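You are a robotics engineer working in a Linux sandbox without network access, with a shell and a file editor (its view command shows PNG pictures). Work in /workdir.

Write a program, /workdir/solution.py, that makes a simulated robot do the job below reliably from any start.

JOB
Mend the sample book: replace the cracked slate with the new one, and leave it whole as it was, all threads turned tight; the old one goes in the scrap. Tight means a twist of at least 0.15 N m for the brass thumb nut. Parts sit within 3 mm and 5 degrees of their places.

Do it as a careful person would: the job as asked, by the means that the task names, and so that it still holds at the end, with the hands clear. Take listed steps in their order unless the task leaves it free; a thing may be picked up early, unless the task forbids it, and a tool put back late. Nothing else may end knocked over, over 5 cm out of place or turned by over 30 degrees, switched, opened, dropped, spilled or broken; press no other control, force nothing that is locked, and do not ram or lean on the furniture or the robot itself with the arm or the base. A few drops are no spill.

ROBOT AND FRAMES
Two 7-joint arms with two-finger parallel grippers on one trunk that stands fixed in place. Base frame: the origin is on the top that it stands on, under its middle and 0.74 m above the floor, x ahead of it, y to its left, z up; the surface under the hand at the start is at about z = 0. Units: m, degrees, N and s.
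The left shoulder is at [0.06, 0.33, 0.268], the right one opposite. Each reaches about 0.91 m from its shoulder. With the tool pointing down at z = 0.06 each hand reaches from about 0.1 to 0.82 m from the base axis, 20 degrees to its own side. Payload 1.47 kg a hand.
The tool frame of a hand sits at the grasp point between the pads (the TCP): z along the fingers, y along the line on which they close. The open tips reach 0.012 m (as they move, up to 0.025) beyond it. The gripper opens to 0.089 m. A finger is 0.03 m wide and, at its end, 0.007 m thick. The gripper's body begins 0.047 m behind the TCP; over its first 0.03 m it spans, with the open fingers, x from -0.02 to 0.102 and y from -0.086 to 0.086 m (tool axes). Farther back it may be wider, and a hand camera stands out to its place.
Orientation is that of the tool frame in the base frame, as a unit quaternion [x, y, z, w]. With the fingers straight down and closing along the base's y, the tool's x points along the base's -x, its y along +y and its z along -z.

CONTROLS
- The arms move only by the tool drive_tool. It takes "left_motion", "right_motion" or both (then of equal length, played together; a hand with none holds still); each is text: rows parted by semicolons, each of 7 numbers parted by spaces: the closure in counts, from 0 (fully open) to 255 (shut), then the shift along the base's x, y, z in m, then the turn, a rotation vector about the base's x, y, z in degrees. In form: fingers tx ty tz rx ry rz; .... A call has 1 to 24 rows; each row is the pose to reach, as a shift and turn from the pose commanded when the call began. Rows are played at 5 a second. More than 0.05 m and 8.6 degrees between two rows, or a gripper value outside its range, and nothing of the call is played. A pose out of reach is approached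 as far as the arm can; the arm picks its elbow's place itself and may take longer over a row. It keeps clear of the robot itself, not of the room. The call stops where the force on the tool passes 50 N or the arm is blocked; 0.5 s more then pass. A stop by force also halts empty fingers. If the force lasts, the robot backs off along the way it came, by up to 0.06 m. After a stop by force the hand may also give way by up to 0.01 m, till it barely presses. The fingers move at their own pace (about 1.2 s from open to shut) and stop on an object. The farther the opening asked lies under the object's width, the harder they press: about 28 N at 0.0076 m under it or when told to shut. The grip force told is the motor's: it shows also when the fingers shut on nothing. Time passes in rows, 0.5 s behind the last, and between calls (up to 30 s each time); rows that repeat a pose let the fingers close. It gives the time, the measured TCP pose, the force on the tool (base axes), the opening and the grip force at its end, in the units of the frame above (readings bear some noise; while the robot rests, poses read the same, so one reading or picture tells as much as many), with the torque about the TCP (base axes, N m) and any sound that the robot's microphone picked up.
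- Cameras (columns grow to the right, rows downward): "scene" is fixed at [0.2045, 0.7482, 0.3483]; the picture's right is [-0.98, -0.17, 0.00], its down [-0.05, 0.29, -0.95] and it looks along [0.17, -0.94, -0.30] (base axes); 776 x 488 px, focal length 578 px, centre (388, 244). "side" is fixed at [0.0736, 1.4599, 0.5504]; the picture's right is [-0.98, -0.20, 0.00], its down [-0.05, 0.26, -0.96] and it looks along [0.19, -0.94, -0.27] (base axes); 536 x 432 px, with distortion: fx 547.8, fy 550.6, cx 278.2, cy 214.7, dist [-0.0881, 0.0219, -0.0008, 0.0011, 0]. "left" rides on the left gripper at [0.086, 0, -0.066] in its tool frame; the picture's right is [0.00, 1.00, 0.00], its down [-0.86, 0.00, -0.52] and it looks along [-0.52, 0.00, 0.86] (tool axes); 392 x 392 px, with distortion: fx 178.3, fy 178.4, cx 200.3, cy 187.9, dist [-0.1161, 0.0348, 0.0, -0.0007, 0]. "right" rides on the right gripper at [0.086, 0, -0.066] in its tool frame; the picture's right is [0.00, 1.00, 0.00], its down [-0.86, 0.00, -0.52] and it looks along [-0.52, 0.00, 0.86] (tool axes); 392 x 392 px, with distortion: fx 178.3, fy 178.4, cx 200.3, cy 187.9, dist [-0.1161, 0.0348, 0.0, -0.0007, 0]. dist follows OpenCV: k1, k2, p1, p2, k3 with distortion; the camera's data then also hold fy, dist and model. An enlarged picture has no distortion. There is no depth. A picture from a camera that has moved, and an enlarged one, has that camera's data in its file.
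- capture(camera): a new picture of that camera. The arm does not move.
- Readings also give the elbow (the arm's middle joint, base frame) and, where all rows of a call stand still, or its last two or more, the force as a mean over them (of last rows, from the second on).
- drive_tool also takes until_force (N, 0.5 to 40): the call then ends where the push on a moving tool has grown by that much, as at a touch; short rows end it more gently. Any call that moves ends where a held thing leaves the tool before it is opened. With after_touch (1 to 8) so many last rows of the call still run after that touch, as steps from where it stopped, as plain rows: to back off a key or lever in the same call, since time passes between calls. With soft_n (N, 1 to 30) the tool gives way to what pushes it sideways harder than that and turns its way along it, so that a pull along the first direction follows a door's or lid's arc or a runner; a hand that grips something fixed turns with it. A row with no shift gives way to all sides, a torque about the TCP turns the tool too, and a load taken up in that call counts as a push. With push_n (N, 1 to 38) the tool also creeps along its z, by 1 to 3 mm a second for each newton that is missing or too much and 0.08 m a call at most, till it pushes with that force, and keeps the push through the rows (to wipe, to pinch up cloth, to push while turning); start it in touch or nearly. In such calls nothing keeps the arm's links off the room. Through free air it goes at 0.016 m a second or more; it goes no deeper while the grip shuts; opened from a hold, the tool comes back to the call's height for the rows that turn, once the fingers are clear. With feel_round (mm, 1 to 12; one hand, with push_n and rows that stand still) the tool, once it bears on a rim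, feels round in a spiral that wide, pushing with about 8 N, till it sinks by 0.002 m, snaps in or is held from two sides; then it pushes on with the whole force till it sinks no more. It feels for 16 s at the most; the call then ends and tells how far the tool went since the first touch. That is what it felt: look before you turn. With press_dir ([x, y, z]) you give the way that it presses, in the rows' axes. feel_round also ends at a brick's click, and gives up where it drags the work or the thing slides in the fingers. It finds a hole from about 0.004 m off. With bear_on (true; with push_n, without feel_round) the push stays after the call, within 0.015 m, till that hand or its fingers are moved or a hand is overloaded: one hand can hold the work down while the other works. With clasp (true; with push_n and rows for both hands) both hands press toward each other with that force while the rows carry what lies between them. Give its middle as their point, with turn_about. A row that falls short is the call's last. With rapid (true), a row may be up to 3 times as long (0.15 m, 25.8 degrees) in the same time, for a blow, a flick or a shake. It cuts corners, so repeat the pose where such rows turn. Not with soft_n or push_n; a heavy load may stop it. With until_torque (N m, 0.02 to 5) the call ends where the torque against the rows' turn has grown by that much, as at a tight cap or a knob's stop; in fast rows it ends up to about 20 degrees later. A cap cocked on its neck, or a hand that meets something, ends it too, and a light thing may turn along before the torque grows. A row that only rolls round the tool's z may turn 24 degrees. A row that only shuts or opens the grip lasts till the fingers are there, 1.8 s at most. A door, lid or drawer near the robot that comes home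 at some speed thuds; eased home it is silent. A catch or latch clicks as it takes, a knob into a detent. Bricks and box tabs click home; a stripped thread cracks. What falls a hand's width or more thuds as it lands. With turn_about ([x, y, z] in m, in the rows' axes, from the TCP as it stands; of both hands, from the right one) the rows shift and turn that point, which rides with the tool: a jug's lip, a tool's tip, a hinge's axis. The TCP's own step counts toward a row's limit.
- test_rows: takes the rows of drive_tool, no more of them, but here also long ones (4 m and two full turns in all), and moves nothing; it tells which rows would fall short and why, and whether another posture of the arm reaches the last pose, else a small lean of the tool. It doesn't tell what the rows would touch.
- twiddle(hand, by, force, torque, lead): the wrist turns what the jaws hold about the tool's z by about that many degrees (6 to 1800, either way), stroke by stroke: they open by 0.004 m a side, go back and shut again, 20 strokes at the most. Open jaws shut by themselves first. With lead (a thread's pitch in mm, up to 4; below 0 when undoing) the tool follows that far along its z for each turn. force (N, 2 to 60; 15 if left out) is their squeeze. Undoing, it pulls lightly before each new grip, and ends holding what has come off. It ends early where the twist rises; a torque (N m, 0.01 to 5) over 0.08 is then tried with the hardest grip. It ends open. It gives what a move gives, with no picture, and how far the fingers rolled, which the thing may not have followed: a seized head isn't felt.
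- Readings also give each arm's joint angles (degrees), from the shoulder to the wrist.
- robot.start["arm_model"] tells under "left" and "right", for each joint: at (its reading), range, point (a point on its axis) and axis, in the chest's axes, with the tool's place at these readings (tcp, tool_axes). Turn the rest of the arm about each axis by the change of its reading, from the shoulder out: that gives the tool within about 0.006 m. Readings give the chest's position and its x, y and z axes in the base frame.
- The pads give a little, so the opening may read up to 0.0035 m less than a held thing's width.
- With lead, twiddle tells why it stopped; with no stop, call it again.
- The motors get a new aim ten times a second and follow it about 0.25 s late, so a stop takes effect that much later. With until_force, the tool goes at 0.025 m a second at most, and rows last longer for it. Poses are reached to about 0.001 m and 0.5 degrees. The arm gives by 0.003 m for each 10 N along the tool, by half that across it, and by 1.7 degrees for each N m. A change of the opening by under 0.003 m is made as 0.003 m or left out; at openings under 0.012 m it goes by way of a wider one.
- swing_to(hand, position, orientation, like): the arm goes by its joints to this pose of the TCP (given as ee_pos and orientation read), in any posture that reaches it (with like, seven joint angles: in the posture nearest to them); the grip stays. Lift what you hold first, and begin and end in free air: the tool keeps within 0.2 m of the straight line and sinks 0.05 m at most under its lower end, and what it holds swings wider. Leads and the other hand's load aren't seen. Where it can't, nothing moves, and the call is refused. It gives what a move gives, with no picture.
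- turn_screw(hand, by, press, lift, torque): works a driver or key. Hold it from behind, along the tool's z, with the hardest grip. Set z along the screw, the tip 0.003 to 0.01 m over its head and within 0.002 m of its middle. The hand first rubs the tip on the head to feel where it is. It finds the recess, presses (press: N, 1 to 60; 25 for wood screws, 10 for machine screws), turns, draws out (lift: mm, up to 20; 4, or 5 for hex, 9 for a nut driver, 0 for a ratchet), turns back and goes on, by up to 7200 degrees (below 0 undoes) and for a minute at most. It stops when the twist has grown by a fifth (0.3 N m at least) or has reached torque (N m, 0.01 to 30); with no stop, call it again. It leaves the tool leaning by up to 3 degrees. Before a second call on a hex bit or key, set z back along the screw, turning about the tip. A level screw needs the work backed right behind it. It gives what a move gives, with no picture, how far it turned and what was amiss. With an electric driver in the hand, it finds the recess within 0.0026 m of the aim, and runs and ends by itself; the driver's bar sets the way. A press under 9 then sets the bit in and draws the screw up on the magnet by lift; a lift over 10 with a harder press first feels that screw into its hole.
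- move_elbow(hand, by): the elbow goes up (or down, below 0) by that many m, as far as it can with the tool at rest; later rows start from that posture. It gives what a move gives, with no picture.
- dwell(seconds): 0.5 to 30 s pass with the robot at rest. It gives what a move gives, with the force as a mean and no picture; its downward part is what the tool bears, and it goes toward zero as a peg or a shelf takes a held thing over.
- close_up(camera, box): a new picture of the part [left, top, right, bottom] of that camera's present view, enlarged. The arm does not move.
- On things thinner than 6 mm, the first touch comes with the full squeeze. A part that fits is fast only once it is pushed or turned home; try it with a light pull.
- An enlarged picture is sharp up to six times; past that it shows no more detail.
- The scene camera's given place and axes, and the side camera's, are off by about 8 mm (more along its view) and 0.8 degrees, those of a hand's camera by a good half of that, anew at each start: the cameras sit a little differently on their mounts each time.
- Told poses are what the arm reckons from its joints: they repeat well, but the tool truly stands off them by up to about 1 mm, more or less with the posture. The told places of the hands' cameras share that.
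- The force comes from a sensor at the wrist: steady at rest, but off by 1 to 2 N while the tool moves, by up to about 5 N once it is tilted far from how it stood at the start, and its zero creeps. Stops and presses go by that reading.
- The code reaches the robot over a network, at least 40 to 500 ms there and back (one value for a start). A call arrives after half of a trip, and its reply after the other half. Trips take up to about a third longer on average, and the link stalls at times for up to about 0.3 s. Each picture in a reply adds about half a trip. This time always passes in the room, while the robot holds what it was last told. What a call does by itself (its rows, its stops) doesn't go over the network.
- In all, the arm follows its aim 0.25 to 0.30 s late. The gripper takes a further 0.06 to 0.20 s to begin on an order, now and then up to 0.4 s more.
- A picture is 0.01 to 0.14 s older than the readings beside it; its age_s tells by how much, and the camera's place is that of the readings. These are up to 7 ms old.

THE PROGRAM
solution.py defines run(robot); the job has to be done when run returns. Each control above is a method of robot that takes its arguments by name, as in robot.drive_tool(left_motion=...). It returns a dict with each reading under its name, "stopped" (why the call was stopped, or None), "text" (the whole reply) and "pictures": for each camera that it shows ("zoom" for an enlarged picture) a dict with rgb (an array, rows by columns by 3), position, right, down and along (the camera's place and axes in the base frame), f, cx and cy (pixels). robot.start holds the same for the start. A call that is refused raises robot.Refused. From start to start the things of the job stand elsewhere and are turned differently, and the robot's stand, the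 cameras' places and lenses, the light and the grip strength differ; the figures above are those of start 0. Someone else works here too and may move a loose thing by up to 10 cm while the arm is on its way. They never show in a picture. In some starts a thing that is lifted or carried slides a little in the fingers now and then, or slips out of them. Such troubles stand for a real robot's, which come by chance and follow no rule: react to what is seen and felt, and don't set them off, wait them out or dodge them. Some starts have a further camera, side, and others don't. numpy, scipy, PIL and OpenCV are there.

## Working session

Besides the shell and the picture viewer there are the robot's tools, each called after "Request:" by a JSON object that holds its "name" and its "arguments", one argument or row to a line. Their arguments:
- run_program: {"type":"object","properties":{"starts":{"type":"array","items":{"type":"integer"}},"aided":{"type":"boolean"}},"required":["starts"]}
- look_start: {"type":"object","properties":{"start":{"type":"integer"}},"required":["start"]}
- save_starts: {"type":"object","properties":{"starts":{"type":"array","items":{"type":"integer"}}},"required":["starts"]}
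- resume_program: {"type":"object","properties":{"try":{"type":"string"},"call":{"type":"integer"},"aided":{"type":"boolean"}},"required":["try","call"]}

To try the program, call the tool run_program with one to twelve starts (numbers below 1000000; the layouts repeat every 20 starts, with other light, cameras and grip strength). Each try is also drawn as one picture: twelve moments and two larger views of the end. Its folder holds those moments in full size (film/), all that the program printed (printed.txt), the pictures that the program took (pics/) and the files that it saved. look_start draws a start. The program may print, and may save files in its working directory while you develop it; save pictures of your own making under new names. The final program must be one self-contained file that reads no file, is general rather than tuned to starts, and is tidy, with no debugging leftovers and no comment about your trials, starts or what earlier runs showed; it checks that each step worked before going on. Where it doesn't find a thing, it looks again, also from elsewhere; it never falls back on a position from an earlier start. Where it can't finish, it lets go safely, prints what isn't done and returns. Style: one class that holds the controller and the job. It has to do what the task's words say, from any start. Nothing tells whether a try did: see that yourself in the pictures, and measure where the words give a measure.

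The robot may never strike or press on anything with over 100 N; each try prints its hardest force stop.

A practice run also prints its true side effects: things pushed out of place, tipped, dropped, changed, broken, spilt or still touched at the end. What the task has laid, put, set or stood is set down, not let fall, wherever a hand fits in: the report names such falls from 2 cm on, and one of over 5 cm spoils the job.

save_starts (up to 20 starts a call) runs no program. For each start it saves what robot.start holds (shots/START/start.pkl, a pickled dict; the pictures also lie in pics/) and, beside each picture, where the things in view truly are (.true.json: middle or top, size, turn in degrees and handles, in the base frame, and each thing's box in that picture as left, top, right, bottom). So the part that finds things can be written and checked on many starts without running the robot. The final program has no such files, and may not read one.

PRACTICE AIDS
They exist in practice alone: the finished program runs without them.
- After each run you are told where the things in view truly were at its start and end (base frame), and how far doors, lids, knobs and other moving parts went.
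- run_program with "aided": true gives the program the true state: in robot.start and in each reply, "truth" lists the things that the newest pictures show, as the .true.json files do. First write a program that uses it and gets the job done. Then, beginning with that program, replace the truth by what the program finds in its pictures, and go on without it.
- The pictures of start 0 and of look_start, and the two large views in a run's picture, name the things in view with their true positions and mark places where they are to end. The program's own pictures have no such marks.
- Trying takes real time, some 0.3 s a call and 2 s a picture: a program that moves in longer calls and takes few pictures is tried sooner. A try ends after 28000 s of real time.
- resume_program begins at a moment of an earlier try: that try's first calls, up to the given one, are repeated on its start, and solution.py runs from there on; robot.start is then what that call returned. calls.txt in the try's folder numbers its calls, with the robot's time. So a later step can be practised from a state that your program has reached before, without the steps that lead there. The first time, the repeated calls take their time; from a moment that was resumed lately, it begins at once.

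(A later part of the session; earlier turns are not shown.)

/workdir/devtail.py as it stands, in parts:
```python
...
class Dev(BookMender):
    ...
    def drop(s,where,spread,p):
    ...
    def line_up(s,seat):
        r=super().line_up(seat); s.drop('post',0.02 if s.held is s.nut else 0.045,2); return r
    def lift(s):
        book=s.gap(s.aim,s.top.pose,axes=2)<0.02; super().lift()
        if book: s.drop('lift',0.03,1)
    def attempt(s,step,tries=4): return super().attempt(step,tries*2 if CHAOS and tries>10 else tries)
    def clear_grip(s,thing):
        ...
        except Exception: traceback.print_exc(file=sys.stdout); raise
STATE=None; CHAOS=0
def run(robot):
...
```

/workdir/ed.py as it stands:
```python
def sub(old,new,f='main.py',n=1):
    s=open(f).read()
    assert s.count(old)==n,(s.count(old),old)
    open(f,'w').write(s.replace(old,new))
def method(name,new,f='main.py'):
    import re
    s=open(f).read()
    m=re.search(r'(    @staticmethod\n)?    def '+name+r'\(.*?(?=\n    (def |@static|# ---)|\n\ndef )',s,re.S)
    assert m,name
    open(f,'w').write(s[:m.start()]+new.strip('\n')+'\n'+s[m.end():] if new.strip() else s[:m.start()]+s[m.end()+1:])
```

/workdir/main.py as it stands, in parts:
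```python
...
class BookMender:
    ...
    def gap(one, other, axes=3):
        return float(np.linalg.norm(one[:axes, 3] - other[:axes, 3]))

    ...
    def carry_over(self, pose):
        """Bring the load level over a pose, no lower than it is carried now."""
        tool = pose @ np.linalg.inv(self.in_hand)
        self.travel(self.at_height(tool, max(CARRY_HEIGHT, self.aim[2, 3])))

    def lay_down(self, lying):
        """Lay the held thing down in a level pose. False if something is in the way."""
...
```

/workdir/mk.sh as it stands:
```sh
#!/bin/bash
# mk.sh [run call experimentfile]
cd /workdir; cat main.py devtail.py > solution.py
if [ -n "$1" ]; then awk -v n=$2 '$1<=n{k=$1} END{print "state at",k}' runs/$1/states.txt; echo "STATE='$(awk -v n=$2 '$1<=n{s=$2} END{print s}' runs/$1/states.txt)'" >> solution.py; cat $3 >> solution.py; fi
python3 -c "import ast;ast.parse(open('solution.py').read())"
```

```bash
cd /workdir && cat > e.py <<'E'
from ed import *
sub('''STATE=None; CHAOS=0''','''    def lay_down(s,lying):
        if CHAOS and s.held is s.cracked_slate and s.gap(lying,s.tray.pose,axes=2)<0.03:
            s.carry_over(lying); s.drop('tray',0.05,2)
        return super().lay_down(lying)
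_print=print; _last=[None]
def print(*a,**k):
    if 'file' not in k:
        a=tuple(str(x).replace('Trying again:','T:').replace('the fingers met something on the way to','met') for x in a)
        if a==_last[0] or (CHAOS and len(a)==2 and 'left the fingers' in a[1] and _last[0] and _last[0][0]=='DROP'): _last[0]=a; return
        _last[0]=a
    _print(*a,**k)
STATE=None; CHAOS=0''',f='devtail.py')
sub("book=s.gap(s.aim,s.top.pose,axes=2)<0.02;","book=s.gap(s.aim,s.top.pose,axes=2)<0.07;",f='devtail.py')
sub("s.drop('post',0.02 if s.held is s.nut else 0.045,2)","s.drop('post',0.02 if s.held is s.nut else 0.045,1+(s.held is s.nut))",f='devtail.py')
sub("tries*2 if CHAOS and tries>10 else tries","tries",f='devtail.py')
E
python3 e.py; cp main.py main_v7.py; ./mk.sh; echo CHAOS=3 >> solution.py
```

```text
(no output)
```

Request:
{"name": "run_program", "arguments": {
  "starts": [48,50,51,52,43,46],
  "aided": true
}}

```text
start 48: the program ran to its end; ended at 2343 s after 1240 calls; force stops 1, the hardest at 50 N; side effects: none; picture: runs/037_start48/film.png
truly, at the start (base frame, m): sample book back middle [0.343, -0.161, 0.039], turned -45.0 degrees; cork sample middle [0.343, -0.161, 0.021], turned -45.0 degrees; brick sample middle [0.343, -0.161, 0.031], turned -45.0 degrees; new slate middle [0.205, -0.405, 0.005], turned 64.0 degrees; oak sample middle [0.343, -0.161, 0.051], turned -45.0 degrees; sample book cover middle [0.343, -0.161, 0.061], turned -45.0 degrees; brass thumb nut middle [0.301, -0.119, 0.073], turned -45.0 degrees; cracked slate middle [0.343, -0.161, 0.041], turned -45.0 degrees; scrap top [0.285, 0.159, 0.004], turned -56.0 degrees; sample book leaflet middle [0.563, -0.257, 0.133], turned -90.0 degrees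; scrap tray middle [0.285, 0.159, 0.013], turned -56.0 degrees
truly, at the end (base frame, m): sample book back middle [0.345, -0.162, 0.039], turned -45.0 degrees; cork sample middle [0.344, -0.162, 0.021], turned -44.0 degrees; brick sample middle [0.344, -0.162, 0.031], turned -45.0 degrees; new slate middle [0.345, -0.162, 0.041], turned -45.0 degrees; oak sample middle [0.345, -0.162, 0.051], turned -45.0 degrees; sample book cover middle [0.344, -0.162, 0.061], turned -45.0 degrees; brass thumb nut middle [0.302, -0.12, 0.073], turned 123.0 degrees; cracked slate middle [0.27, 0.176, 0.009], turned -65.0 degrees; scrap top [0.285, 0.159, 0.004], turned -56.0 degrees; scrap tray middle [0.285, 0.159, 0.013], turned -56.0 degrees; sample book leaflet middle [0.579, -0.393, 0.133], turned -79.0 degrees
DROP thumb nut lift 113
DROP cover lift 155
DROP sample lift 201
DROP cracked slate lift 250
DROP cracked slate tray 273
T: the scrap tray was not where it had been
DROP cracked slate tray 321
T: the new slate left the fingers
DROP new slate post 378
T: the arm stopped in row 1 (right hand): the force on the tool passed its limit at 50 N (the readings are from after the stop); the commanded pose is now the measured one
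T: the sample left the fingers
DROP sample post 550
DROP cover post 654
DROP thumb nut post 719
DROP thumb nut post 820
T: the nut does not come tight
Stopped: a step failed 4 times
Not done: the nut is not tight
calls 1240 time 2343.1

start 50: the program ran to its end; ended at 12580 s after 7049 calls; force stops 0; side effects: none; picture: runs/037_start50/film.png
truly, at the start (base frame, m): sample book back middle [0.273, -0.231, 0.039], turned -88.0 degrees; cork sample middle [0.273, -0.231, 0.021], turned -88.0 degrees; brick sample middle [0.273, -0.231, 0.031], turned -88.0 degrees; new slate middle [0.318, -0.397, 0.005], turned -8.0 degrees; oak sample middle [0.273, -0.231, 0.051], turned -88.0 degrees; sample book cover middle [0.273, -0.231, 0.061], turned -88.0 degrees; brass thumb nut middle [0.271, -0.171, 0.073], turned -88.0 degrees; cracked slate middle [0.273, -0.231, 0.041], turned -88.0 degrees; scrap top [0.513, 0.05, 0.004], turned -99.0 degrees; scrap tray middle [0.513, 0.05, 0.013], turned -99.0 degrees; sample book leaflet middle [0.555, -0.314, 0.133], turned -99.0 degrees
truly, at the end (base frame, m): sample book back middle [0.273, -0.233, 0.039], turned -88.0 degrees; cork sample middle [0.273, -0.233, 0.021], turned -88.0 degrees; brick sample middle [0.273, -0.233, 0.031], turned -88.0 degrees; new slate middle [0.273, -0.233, 0.041], turned -88.0 degrees; oak sample middle [0.273, -0.233, 0.051], turned -88.0 degrees; sample book cover middle [0.273, -0.233, 0.061], turned -88.0 degrees; brass thumb nut middle [0.304, -0.183, 0.03], turned -88.0 degrees; cracked slate middle [0.544, 0.068, 0.009], turned -100.0 degrees; scrap top [0.512, 0.05, 0.004], turned -99.0 degrees; scrap tray middle [0.512, 0.05, 0.013],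 turned -99.0 degrees
DROP thumb nut lift 104
T: the thumb nut is nowhere to be seen
DROP cover lift 356
DROP sample lift 407
DROP cracked slate lift 443
DROP cracked slate tray 462
DROP cracked slate tray 486
DROP new slate post 508
DROP sample post 580
DROP cover post 625
T: the arm fell short of its aim
DROP thumb nut post 785
T: the thumb nut is nowhere to be seen
T: a step failed 20 times
T: the thumb nut is nowhere to be seen
T: a step failed 20 times
T: the thumb nut is nowhere to be seen
T: a step failed 20 times
T: the thumb nut is nowhere to be seen
T: a step failed 20 times
Stopped: a step failed 4 times
Not done: the nut is not tight
calls 7049 time 12580.1

start 51: the program ran to its end; ended at 13259 s after 5715 calls; force stops 0; side effects: none; picture: runs/037_start51/film.png
truly, at the start (base frame, m): sample book back middle [0.267, -0.083, 0.039], turned -49.0 degrees; cork sample middle [0.267, -0.083, 0.021], turned -49.0 degrees; brick sample middle [0.267, -0.083, 0.031], turned -49.0 degrees; new slate middle [0.359, -0.281, 0.005], turned -163.0 degrees; oak sample middle [0.267, -0.083, 0.051], turned -49.0 degrees; sample book cover middle [0.267, -0.083, 0.061], turned -49.0 degrees; brass thumb nut middle [0.227, -0.038, 0.073], turned -49.0 degrees; cracked slate middle [0.267, -0.083, 0.041], turned -49.0 degrees; scrap top [0.441, 0.083, 0.004], turned -89.0 degrees; scrap tray middle [0.441, 0.083, 0.013], turned -89.0 degrees; sample book leaflet middle [0.621, 0.015, 0.133], turned -89.0 degrees
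truly, at the end (base frame, m): sample book back middle [0.266, -0.083, 0.039], turned -49.0 degrees; cork sample middle [0.266, -0.083, 0.021], turned -48.0 degrees; brick sample middle [0.266, -0.083, 0.031], turned -48.0 degrees; new slate middle [0.266, -0.083, 0.041], turned -49.0 degrees; oak sample middle [0.266, -0.083, 0.051], turned -49.0 degrees; sample book cover middle [0.266, -0.083, 0.061], turned -49.0 degrees; brass thumb nut middle [0.109, -0.19, 0.014], turned -43.0 degrees; cracked slate middle [0.461, 0.098, 0.009], turned 84.0 degrees; scrap top [0.441, 0.084, 0.004], turned -89.0 degrees; scrap tray middle [0.441, 0.084, 0.013], turned -89.0 degrees
DROP thumb nut lift 102
DROP cover lift 139
DROP sample lift 233
DROP cracked slate lift 254
DROP cracked slate tray 317
DROP new slate post 349
T: the arm fell short of its aim
DROP sample post 542
DROP cover post 679
T: the wrist cannot change its stance
DROP thumb nut post 761
T: the thumb nut is out of reach
T: the thumb nut is nowhere to be seen
T: the arm fell short of its aim
T: the thumb nut is nowhere to be seen
T: a step failed 20 times
T: the thumb nut is nowhere to be seen
T: the arm fell short of its aim
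T: the thumb nut is nowhere to be seen
T: a step failed 20 times
T: the thumb nut is nowhere to be seen
T: the arm fell short of its aim
T: the thumb nut is nowhere to be seen
T: a step failed 20 times
T: the thumb nut is nowhere to be seen
T: a step failed 20 times
Stopped: a step failed 4 times
Not done: the nut is not tight
calls 5715 time 13258.3

start 52: the program ran to its end; ended at 13455 s after 7276 calls; force stops 1, the hardest at 61 N; side effects: book slate cracked was dropped, not set down; picture: runs/037_start52/film.png
truly, at the start (base frame, m): sample book back middle [0.3, -0.147, 0.039], turned -51.0 degrees; cork sample middle [0.3, -0.147, 0.021], turned -51.0 degrees; brick sample middle [0.3, -0.147, 0.031], turned -51.0 degrees; new slate middle [0.423, -0.333, 0.005], turned -163.0 degrees; oak sample middle [0.3, -0.147, 0.051], turned -51.0 degrees; sample book cover middle [0.3, -0.147, 0.061], turned -51.0 degrees; brass thumb nut middle [0.263, -0.1, 0.073], turned -51.0 degrees; cracked slate middle [0.3, -0.147, 0.041], turned -51.0 degrees; scrap top [0.252, 0.202, 0.004], turned -111.0 degrees; sample book leaflet middle [0.58, 0.035, 0.133], turned -95.0 degrees; scrap tray middle [0.252, 0.202, 0.013], turned -111.0 degrees
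truly, at the end (base frame, m): sample book back middle [0.305, -0.143, 0.039], turned -48.0 degrees; cork sample middle [0.305, -0.143, 0.021], turned -48.0 degrees; brick sample middle [0.305, -0.143, 0.031], turned -48.0 degrees; new slate middle [0.305, -0.143, 0.041], turned -48.0 degrees; oak sample middle [0.305, -0.143, 0.051], turned -48.0 degrees; sample book cover middle [0.305, -0.143, 0.061], turned -48.0 degrees; brass thumb nut middle [0.251, -0.097, 0.08], turned -133.0 degrees; cracked slate middle [0.266, 0.175, 0.009], turned -109.0 degrees; scrap top [0.252, 0.202, 0.004], turned -111.0 degrees; scrap tray middle [0.252, 0.202, 0.013], turned -111.0 degrees; sample book leaflet middle [0.635, 0.045, 0.133], turned -83.0 degrees
DROP thumb nut lift 104
DROP cover lift 142
DROP sample lift 180
T: the fingers missed the sample
T: the arm stopped in row 1 (right hand): the held thing left the tool; the commanded pose is now the measured one
T: the fingers missed the sample
DROP cracked slate lift 313
T: the arm fell short of its aim
DROP cracked slate tray 377
DROP cracked slate tray 401
DROP new slate post 425
T: the sample left the fingers
DROP sample post 562
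DROP cover post 670
DROP thumb nut post 731
T: the fingers missed the thumb nut
T: the arm stopped in row 4 (right hand): the force on the tool passed its limit at 61 N (the readings are from after the stop); the commanded pose is now the measured one
T: the thumb nut is nowhere to be seen
T: a step failed 20 times
T: the thumb nut is nowhere to be seen
T: a step failed 20 times
T: the thumb nut is nowhere to be seen
T: a step failed 20 times
T: the thumb nut is nowhere to be seen
T: a step failed 20 times
Stopped: a step failed 4 times
Not done: the nut is not tight
calls 7276 time 13455.0

start 43: the program ran to its end; ended at 1390 s after 779 calls; force stops 0; side effects: none; picture: runs/037_start43/film.png
truly, at the start (base frame, m): sample book back middle [0.285, -0.27, 0.039], turned -111.0 degrees; cork sample middle [0.285, -0.27, 0.021], turned -111.0 degrees; brick sample middle [0.285, -0.27, 0.031], turned -111.0 degrees; new slate middle [0.313, -0.499, 0.005], turned 2.0 degrees; oak sample middle [0.285, -0.27, 0.051], turned -111.0 degrees; sample book cover middle [0.285, -0.27, 0.061], turned -111.0 degrees; brass thumb nut middle [0.306, -0.214, 0.073], turned -111.0 degrees; cracked slate middle [0.285, -0.27, 0.041], turned -111.0 degrees; scrap top [0.368, 0.114, 0.004], turned -109.0 degrees; sample book leaflet middle [0.608, -0.083, 0.133], turned -99.0 degrees; scrap tray middle [0.368, 0.114, 0.013], turned -109.0 degrees
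truly, at the end (base frame, m): sample book back middle [0.285, -0.27, 0.039], turned -111.0 degrees; cork sample middle [0.285, -0.271, 0.021], turned -111.0 degrees; brick sample middle [0.285, -0.271, 0.031], turned -111.0 degrees; new slate middle [0.284, -0.27, 0.041], turned -111.0 degrees; oak sample middle [0.284, -0.27, 0.051], turned -111.0 degrees; sample book cover middle [0.285, -0.27, 0.061], turned -111.0 degrees; brass thumb nut middle [0.306, -0.214, 0.073], turned -67.0 degrees; cracked slate middle [0.347, 0.118, 0.009], turned -111.0 degrees; scrap top [0.368, 0.113, 0.004], turned -109.0 degrees; sample book leaflet middle [0.608, -0.083, 0.133], turned -99.0 degrees; scrap tray middle [0.368, 0.113, 0.013], turned -109.0 degrees
DROP thumb nut lift 102
DROP cover lift 129
DROP sample lift 178
DROP cracked slate lift 235
DROP cracked slate tray 253
DROP cracked slate tray 278
DROP new slate post 300
DROP sample post 403
DROP cover post 586
T: the thumb nut is out of reach
T: the thumb nut left the fingers
DROP thumb nut post 644
DROP thumb nut post 667
The book is mended.
calls 779 time 1389.7

start 46: the program ran to its end; ended at 9262 s after 5222 calls; force stops 0; side effects: book slate cracked was dropped, not set down; picture: runs/037_start46/film.png
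truly, at the start (base frame, m): sample book back middle [0.317, -0.246, 0.039], turned -38.0 degrees; cork sample middle [0.317, -0.246, 0.021], turned -38.0 degrees; brick sample middle [0.317, -0.246, 0.031], turned -38.0 degrees; new slate middle [0.259, -0.479, 0.005], turned -140.0 degrees; oak sample middle [0.317, -0.246, 0.051], turned -38.0 degrees; sample book cover middle [0.317, -0.246, 0.061], turned -38.0 degrees; brass thumb nut middle [0.27, -0.208, 0.073], turned -38.0 degrees; cracked slate middle [0.317, -0.246, 0.041], turned -38.0 degrees; scrap top [0.326, 0.018, 0.004], turned -74.0 degrees; scrap tray middle [0.326, 0.018, 0.013], turned -74.0 degrees; sample book leaflet middle [0.605, -0.375, 0.133], turned -94.0 degrees
truly, at the end (base frame, m): sample book back middle [0.317, -0.247, 0.039], turned -38.0 degrees; cork sample middle [0.317, -0.247, 0.021], turned -38.0 degrees; brick sample middle [0.317, -0.247, 0.031], turned -38.0 degrees; new slate middle [0.317, -0.247, 0.041], turned -39.0 degrees; oak sample middle [0.317, -0.247, 0.051], turned -39.0 degrees; sample book cover middle [0.317, -0.247, 0.061], turned -38.0 degrees; brass thumb nut middle [0.317, -0.207, 0.03], turned -39.0 degrees; cracked slate middle [0.328, 0.015, 0.009], turned -74.0 degrees; scrap top [0.327, 0.021, 0.004], turned -73.0 degrees; sample book leaflet middle [0.647, -0.375, 0.133], turned -103.0 degrees
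DROP thumb nut lift 105
DROP cover lift 123
DROP sample lift 175
DROP cracked slate lift 242
DROP cracked slate tray 320
DROP new slate post 344
T: the sample left the fingers
DROP sample post 530
T: the fingers missed the sample
DROP cover post 709
DROP thumb nut post 865
DROP thumb nut post 886
T: the thumb nut is nowhere to be seen
T: a step failed 20 times
T: the thumb nut is nowhere to be seen
T: a step failed 20 times
T: the thumb nut is nowhere to be seen
T: a step failed 20 times
T: the thumb nut is nowhere to be seen
T: a step failed 20 times
Stopped: a step failed 4 times
Not done: the nut is not tight
calls 5222 time 9262.3
```

```bash
cd /workdir; ls runs | tail -7; diff main.py main_v7.py && echo same; tail -2 solution.py; grep -n "passed its limit" runs/037_start*/log.txt | sed -E 's/, /,/g; s/ q \[[^]]*\]//' | cut -c1-170
```

```text
036_start49
037_start43
037_start46
037_start48
037_start50
037_start51
037_start52
same
    print('calls',d.n,'time',d.reading['time_s'])
CHAOS=3
runs/037_start48/log.txt:611:392 728s set_opening<close_on (301.2 -30.3 48.8 y135.79 t0.57,-1.34) F [-1.7,-1.3,6.8] M [-0.12,-0.23,0.01] w23.0 {'stopped': 'stopped in row
runs/037_start52/log.txt:1434:797 1465s drag_free<drag_free (241.8 -103.2 118.1 y30.14 t2.21,-0.71) F [0.7,-0.1,2.6] M [0.05,-0.09,0.01] w0.0 {'stopped': 'stopped in row 
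```

```bash
cd /workdir && wc -l main.py devtail.py && cat mk.sh && sed -n 1,330p main.py
```

```text
 1519 main.py
  124 devtail.py
 1643 total
#!/bin/bash
# mk.sh [run call experimentfile]
cd /workdir; cat main.py devtail.py > solution.py
if [ -n "$1" ]; then awk -v n=$2 '$1<=n{k=$1} END{print "state at",k}' runs/$1/states.txt; echo "STATE='$(awk -v n=$2 '$1<=n{s=$2} END{print s}' runs/$1/states.txt)'" >> solution.py; cat $3 >> solution.py; fi
python3 -c "import ast;ast.parse(open('solution.py').read())"
"""Mend the sample book: change its cracked slate for the new one.

The thumb nut is undone, the samples above the cracked slate are laid aside, the cracked slate
goes in the scrap tray, and the book is built up again round the new slate and screwed tight.
The right arm does the work. Things are found with its hand camera; the last millimetres are
felt with its wrist sensor. Lengths are in m, angles in degrees, poses are 4 x 4 matrices in
the base frame. The pose of a thing is that of the middle of its top face.
"""
import itertools
import math
from types import SimpleNamespace

import cv2
import numpy as np
from scipy import ndimage
from scipy.optimize import least_squares, minimize
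from scipy.spatial.transform import Rotation

# The parts. A plate's x axis points from its hole for the post to its hole for the pin.
SIZE = {'plate': (0.17, 0.05, 0.01), 'nut': (0.0294, 0.0294, 0.014), 'tray': (0.23, 0.115, 0.026)}
BACK_SIZE = (0.2, 0.08, 0.016)
LABEL_SIZE, LABEL_CENTRE = (0.07, 0.024), (0.008, 0.0, 0.0007)
POST_X, POST_WIDTH, POST_TOP, POST_SHOULDER = -0.06, 0.008, 0.078, 0.063
PIN_X, PIN_WIDTH, PIN_TOP = 0.06, 0.004, 0.0648
COVER_TOP, NUT_TOP = 0.066, 0.08
TRAY_FLOOR, TRAY_WALL = 0.004, 0.005
THREAD_PITCH, THREAD_LENGTH = 0.00125, 0.008
SNUG_TORQUE, TIGHT_TORQUE = 0.15, 0.28

# Colours as ln(red / green), ln(blue / green) and ln(green), less those of the table.
BLUE = np.array([-0.37, 0.63, -0.55])
SLATE = np.array([-0.105, 0.24, -0.55])
RED = np.array([1.0, 0.12, -0.9])
BRASS = np.array([0.13, -0.55, -0.15])
PAPER = np.array([-0.05, 0.16, 0.15])

# The hand.
FINGERS_DOWN = np.diag([1.0, -1.0, -1.0, 1.0])
FULL_OPENING = 0.0888
GRIP_HEIGHT = {'plate': 0.0145, 'nut': 0.0135}
OPENING = {'plate': 0.066, 'nut': 0.044}
CARRY_HEIGHT, HOVER_HEIGHT, SWING_HEIGHT = 0.115, 0.14, 0.33
END_GRIP, PAD_MIDDLE = 0.06, 0.019
SIDE_STIFFNESS, TWIST_STIFFNESS = 6700.0, 0.6

# The arm's stances: the wrist plain (0) or, for work near the shoulder, flipped to either side.
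REACH = {0: (0.222, 0.68), 1: (0.14, 0.46), -1: (0.14, 0.46)}
WRIST_RANGE = {0: (-135.0, 135.0), 1: (0.0, 115.0), -1: (-115.0, 0.0)}
STROKE = {0: (-75.0, 75.0), 1: (5.0, 88.0), -1: (-88.0, -5.0)}
CAMERA_OFFSET, CAMERA_KEEP_OUT, TRUNK_KEEP_OUT, LEFT_ARM_KEEP_OUT = 0.086, 0.165, 0.13, 0.188

# The map of the table: its cell, the x and y of its cells, and the room that is kept round the book.
CELL, BOOK_BERTH = 0.005, 0.04
MAP_X, MAP_Y = np.arange(0.0, 0.75, CELL), np.arange(-0.85, 0.5, CELL)


class BookMender:
    """The controller of the robot and the steps of the job."""

    def __init__(self, robot):
        self.robot = robot
        self.reading = robot.start
        self.shoulder = np.add(robot.start['chest position'], robot.start['arm_model']['right']['point'][0])[:2]
        self.aim, self.closure, self.stance = self.tool(), 0, 0
        self.awkward, self.strained, self.daring = [], False, 0.0
        self.lens = robot.start['pictures']['right']
        self.bracket = np.linalg.inv(self.tool()) @ self.told_pose(self.lens)
        self.mount_error, self.table_colour = np.eye(4), None
        self.held, self.in_hand, self.misses = None, None, 0
        self.free = np.zeros((len(MAP_X), len(MAP_Y)), bool)
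        self.tall = ~self.free
        self.top = self.thing('cover', 'plate', BLUE)
        self.new_slate = self.thing('new slate', 'plate', SLATE)
        self.cracked_slate = None
        self.tray = self.thing('scrap tray', 'tray', RED)
        self.nut = self.thing('thumb nut', 'nut', BRASS)
        self.things = [self.top, self.new_slate, self.tray, self.nut]
        self.to_do = ['the book is not opened', 'the cracked slate is not in the scrap',
                      'the new slate is not in the book', 'the book is not closed', 'the nut is not tight']

    # ------------------------------------------------------------------ geometry

    @staticmethod
    def thing(name, shape, colour, pose=None):
        return SimpleNamespace(name=name, shape=shape, colour=colour, pose=pose, inverted=False)

    @staticmethod
    def frame(position, yaw=0.0):
        pose = np.eye(4)
        pose[:3, :3] = Rotation.from_euler('z', yaw, degrees=True).as_matrix()
        pose[:3, 3] = position
        return pose

    @staticmethod
    def nudge(change):
        """The pose made of a shift and a rotation vector in radians."""
        pose = np.eye(4)
        pose[:3, :3] = Rotation.from_rotvec(change[3:6]).as_matrix()
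        pose[:3, 3] = change[:3]
        return pose

    @staticmethod
    def shifted(pose, x=0.0, y=0.0, z=0.0):
        moved = pose.copy()
        moved[:3, 3] += (x, y, z)
        return moved

    @staticmethod
    def carry(pose, points):
        return np.asarray(points, float) @ pose[:3, :3].T + pose[:3, 3]

    @staticmethod
    def wrap(angle):
        return (angle + 180.0) % 360.0 - 180.0

    @staticmethod
    def yaw(pose):
        return math.degrees(math.atan2(pose[1, 0], pose[0, 0]))

    @staticmethod
    def tilt(pose):
        return math.degrees(math.acos(min(1.0, abs(pose[2, 2]))))

    @staticmethod
    def turn(start, end):
        return Rotation.from_matrix(end[:3, :3] @ start[:3, :3].T).as_rotvec(degrees=True)

    @staticmethod
    def gap(one, other, axes=3):
        return float(np.linalg.norm(one[:axes, 3] - other[:axes, 3]))

    @staticmethod
    def corners(length, width, z=0.0):
        return np.array([(x * length / 2, y * width / 2, z) for x, y in ((1, 1), (-1, 1), (-1, -1), (1, -1))])

    def vertices(self, shape):
        length, width, depth = SIZE[shape]
        if shape == 'nut':
            return np.array([(length / 2 * math.cos(angle), length / 2 * math.sin(angle), z)
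                             for z in (0.0, -depth) for angle in np.radians(range(0, 360, 30))])
        return np.vstack([self.corners(length, width, z) for z in (0.0, -depth)])

    def at_height(self, pose, z):
        return self.shifted(pose, z=z - pose[2, 3])

    def level(self, pose, z=None):
        return self.frame((pose[0, 3], pose[1, 3], pose[2, 3] if z is None else z), self.yaw(pose))

    def upright(self, xy, z, yaw):
        """The tool pose with the fingers straight down and the camera's side toward yaw."""
        return self.frame((xy[0], xy[1], z), yaw) @ FINGERS_DOWN

    def polar(self, xy):
        """Distance and azimuth of a point from the shoulder."""
        x, y = np.moveaxis(np.asarray(xy) - self.shoulder, -1, 0)
        return np.hypot(x, y), np.degrees(np.arctan2(y, x))

    def from_polar(self, distance, azimuth, z, wrist):
        """The upright tool pose there, the camera's side turned by wrist from pointing away from the shoulder."""
        way = np.array([math.cos(math.radians(azimuth)), math.sin(math.radians(azimuth))])
        return self.upright(self.shoulder + distance * way, z, azimuth + wrist)

    def range_left(self, xy, stance):
        """How far a point is within the arm's range in a stance, and from the robot's other parts."""
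        distance, azimuth = self.polar(xy)
        near, far = REACH[stance]
        far = far - 0.006 * np.maximum(0, -stance * azimuth - 28)
        return np.min([distance - near, far - distance, 0.002 * ((75 if stance else 90) - abs(azimuth)),
                       np.linalg.norm(xy, axis=-1) - TRUNK_KEEP_OUT,
                       np.linalg.norm(xy - self.shoulder * (1, -1), axis=-1) - LEFT_ARM_KEEP_OUT], axis=0) + self.daring

    def leeway(self, xy, yaw, stance):
        """How far an upright tool is within reach in a stance: below 0 if it is not, 0 where the arm fell short."""
        (least, most), wrist = WRIST_RANGE[stance], self.wrap(yaw - self.polar(xy)[1])
        camera = xy + CAMERA_OFFSET * self.frame((0, 0, 0), yaw)[:2, 0]
        posts = ((self.shoulder, CAMERA_KEEP_OUT), (self.shoulder * (1, -1), CAMERA_KEEP_OUT), (0, TRUNK_KEEP_OUT - 0.03))
        shunned = [np.where(np.linalg.norm(xy - pose[:2, 3], axis=-1) < 0.04, 0.0, 1.0) for then, pose in self.awkward
                   if then == stance and abs(self.wrap(yaw - self.yaw(pose))) < 45]
        limits = [0.002 * (wrist - least), 0.002 * (most - wrist)]
        limits += [np.linalg.norm(camera - centre, axis=-1) - radius for centre, radius in posts]
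        return np.min([self.range_left(xy, stance), np.min(limits, axis=0) + self.daring, *shunned], axis=0)

    def reaches(self, tool, stance, spare=0.0):
        return self.leeway(tool[:2, 3], self.yaw(tool), stance) >= spare

    # ------------------------------------------------------------------ motion

    def call(self, control, **arguments):
        reply = getattr(self.robot, control)(**arguments)
        if 'right_ee_pos' in reply:
            self.reading = reply
        return reply

    def tool(self):
        pose = self.frame(self.reading['right_ee_pos'])
        pose[:3, :3] = Rotation.from_quat(self.reading['right_orientation']).as_matrix()
        return pose

    def force(self):
        return np.array(self.reading.get('right_mean force', self.reading['right_wrist_force']))

    def moment(self):
        return np.array(self.reading['right_moment'])

    def width(self):
        return self.reading['right_grip_width']

    def play(self, poses, guard=None, **options):
        """Drive the tool through the poses, one to a row. True if it met the guard's force or torque."""
        for first in range(0, len(poses), 24):
            chunk = poses[first:first + 24]
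            rows = ['%d %.5f %.5f %.5f %.3f %.3f %.3f'
                    % (self.closure, *(pose[:3, 3] - self.aim[:3, 3]), *self.turn(self.aim, pose)) for pose in chunk]
            reply = self.call('drive_tool', right_motion=';'.join(rows), **(guard or {}), **options)
            short = any('out of reach' in key for key in reply)
            self.aim = self.tool() if reply['stopped'] or short or options else chunk[-1]
            self.check_hold()
            if short and (self.gap(self.aim, chunk[-1]) > 0.002 or abs(self.turn(self.aim, chunk[-1])).max() > 2):
                self.awkward.append((self.stance, poses[-1]))
                self.strained = True
                raise RuntimeError('the arm fell short of its aim')
            if reply['stopped']:
                if guard is None or 'left the tool' in reply['stopped']:
                    raise RuntimeError('the arm ' + reply['stopped'])
                return True
        return False

    def holds(self, thing):
        return abs(self.width() - SIZE[thing.shape][1]) < 0.006

    def check_hold(self):
        if self.held is not None and not self.holds(self.held):
            lost, self.held = self.held, None
            lost.pose = self.level(self.tool() @ self.in_hand, SIZE[lost.shape][2])
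            raise RuntimeError('the %s left the fingers' % lost.name)

    def line(self, goal, step, turn_step):
        """The poses, no farther apart than these steps, of the straight way to goal."""
        shift, turn = goal[:3, 3] - self.aim[:3, 3], self.turn(self.aim, goal)
        count = max(1, math.ceil(np.linalg.norm(shift) / step), math.ceil(np.linalg.norm(turn) / turn_step))
        poses = []
        for share in np.arange(1, count + 1) / count:
            pose = self.shifted(self.aim, *(share * shift))
            pose[:3, :3] = Rotation.from_rotvec(share * turn, degrees=True).as_matrix() @ self.aim[:3, :3]
            poses.append(pose)
        return poses

    def move(self, goal, step=0.02, turn_step=6.0, rest=0, **guard):
        """Move the tool in a straight line and stay there for some rows. True if it met the guard."""
        return self.play(self.line(goal, step, turn_step) + [goal] * rest, guard or None)

    def set_opening(self, opening):
        closure = int(round(255 * (1 - opening / FULL_OPENING)))
        if closure != self.closure:
            self.closure = closure
            self.play([self.aim])

    def rise(self, height=HOVER_HEIGHT):
        if self.aim[2, 3] < height - 0.002:
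            self.move(self.at_height(self.aim, height), step=0.03)

    def route(self, start, end):
        """A way with one bend at most: clear of the robot and of tall things, and with a load over bare table."""
        bends = np.stack(np.meshgrid(MAP_X[::6], MAP_Y[::6]), -1).reshape(-1, 2)
        bends = np.vstack([(start + end) / 2, bends])
        share = np.linspace(0, 1, 16)[:, None, None]
        cost, toll = 0.0, 1 + 30 * np.maximum(0, 0.13 - self.clearance(self.tall))
        if self.held is not None:
            toll += 40 * np.maximum(0, 0.02 + 0.35 * SIZE[self.held.shape][0] - self.clearance(self.taken(self.held)))
        for fixed in (start, end):
            points = fixed + share * (bends - fixed)
            beyond = np.maximum(0, 0.005 - self.range_left(points, self.stance))
            cost = cost + np.linalg.norm(bends - fixed, axis=1) * (self.on_map(toll, points) + 1000 * beyond).mean(0)
        return np.array([start, bends[np.argmin(cost)], end])

    def travel(self, goal):
        """Rise clear of the work and go over the table to a pose that is clear of it too."""
        self.rise(min(HOVER_HEIGHT, goal[2, 3]))
        start = self.aim
        if self.gap(start, goal) < 0.0015 and np.linalg.norm(self.turn(start, goal)) < 1.0:
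            return
        ends = (start, goal)
        way = self.route(start[:2, 3], goal[:2, 3])
        lengths = np.cumsum([0.0, *np.linalg.norm(np.diff(way, axis=0), axis=1) + 1e-9])
        wrists = [self.wrap(self.yaw(pose) - self.polar(pose[:2, 3])[1]) for pose in ends]
        leans = [Rotation.from_matrix((self.upright((0, 0), 0, self.yaw(pose)).T @ pose)[:3, :3]).as_rotvec()
                 for pose in ends]

        def between(share):
            xy = np.array([np.interp(share * lengths[-1], lengths, way[:, axis]) for axis in (0, 1)])
            z, wrist, lean = ((1 - share) * a + share * b for a, b in ((start[2, 3], goal[2, 3]), wrists, leans))
            return self.from_polar(*self.polar(xy), z, wrist) @ self.nudge(np.r_[0, 0, 0, lean])

        for count in range(2, 200, 2):
            time = np.linspace(0, 1, count + 1)
            poses = [between(share) for share in (time + time ** 2 * (3 - 2 * time)) / 2]
            if all(self.gap(a, b) < 0.04 and np.linalg.norm(self.turn(a, b)) < 8.0
                   for a, b in zip(poses, poses[1:])):
                break
        self.play(poses[1:] + [goal])

    def swing(self, hand, goal, like):
        reply = self.call('swing_to', hand=hand, position=goal[:3, 3].tolist(), like=like,
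                          orientation=Rotation.from_matrix(goal[:3, :3]).as_quat().tolist())
        self.aim = self.tool()
        if reply['stopped']:
            raise RuntimeError('the swing was stopped: ' + reply['stopped'])

    def take_stance(self, stance):
        """Change the wrist's stance, or mend a strained posture, with the hand empty and high over the table."""
        def station(stance, z):
            return self.from_polar(0.2 if stance else 0.3, -20.0, z, 50.0 * stance)

        if stance == self.stance and not self.strained:
            return
        if stance and self.stance:
            self.take_stance(0)
        like = [-20 - 30 * stance, -25, 20 * stance, 130, -168 * stance, -75 if stance else 80, 113 * stance]
        for height in (SWING_HEIGHT, SWING_HEIGHT - 0.05, SWING_HEIGHT + 0.04):
            self.travel(station(self.stance, height))
            try:
                self.swing('right', station(stance, height), like)
            except self.robot.Refused:
                continue
            self.stance, self.strained = stance, False
            return
        raise RuntimeError('the wrist cannot change its stance')

    def make_ready(self):
        """Raise both hands, draw the left one in over its own base, and bring the right one over the table."""
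```

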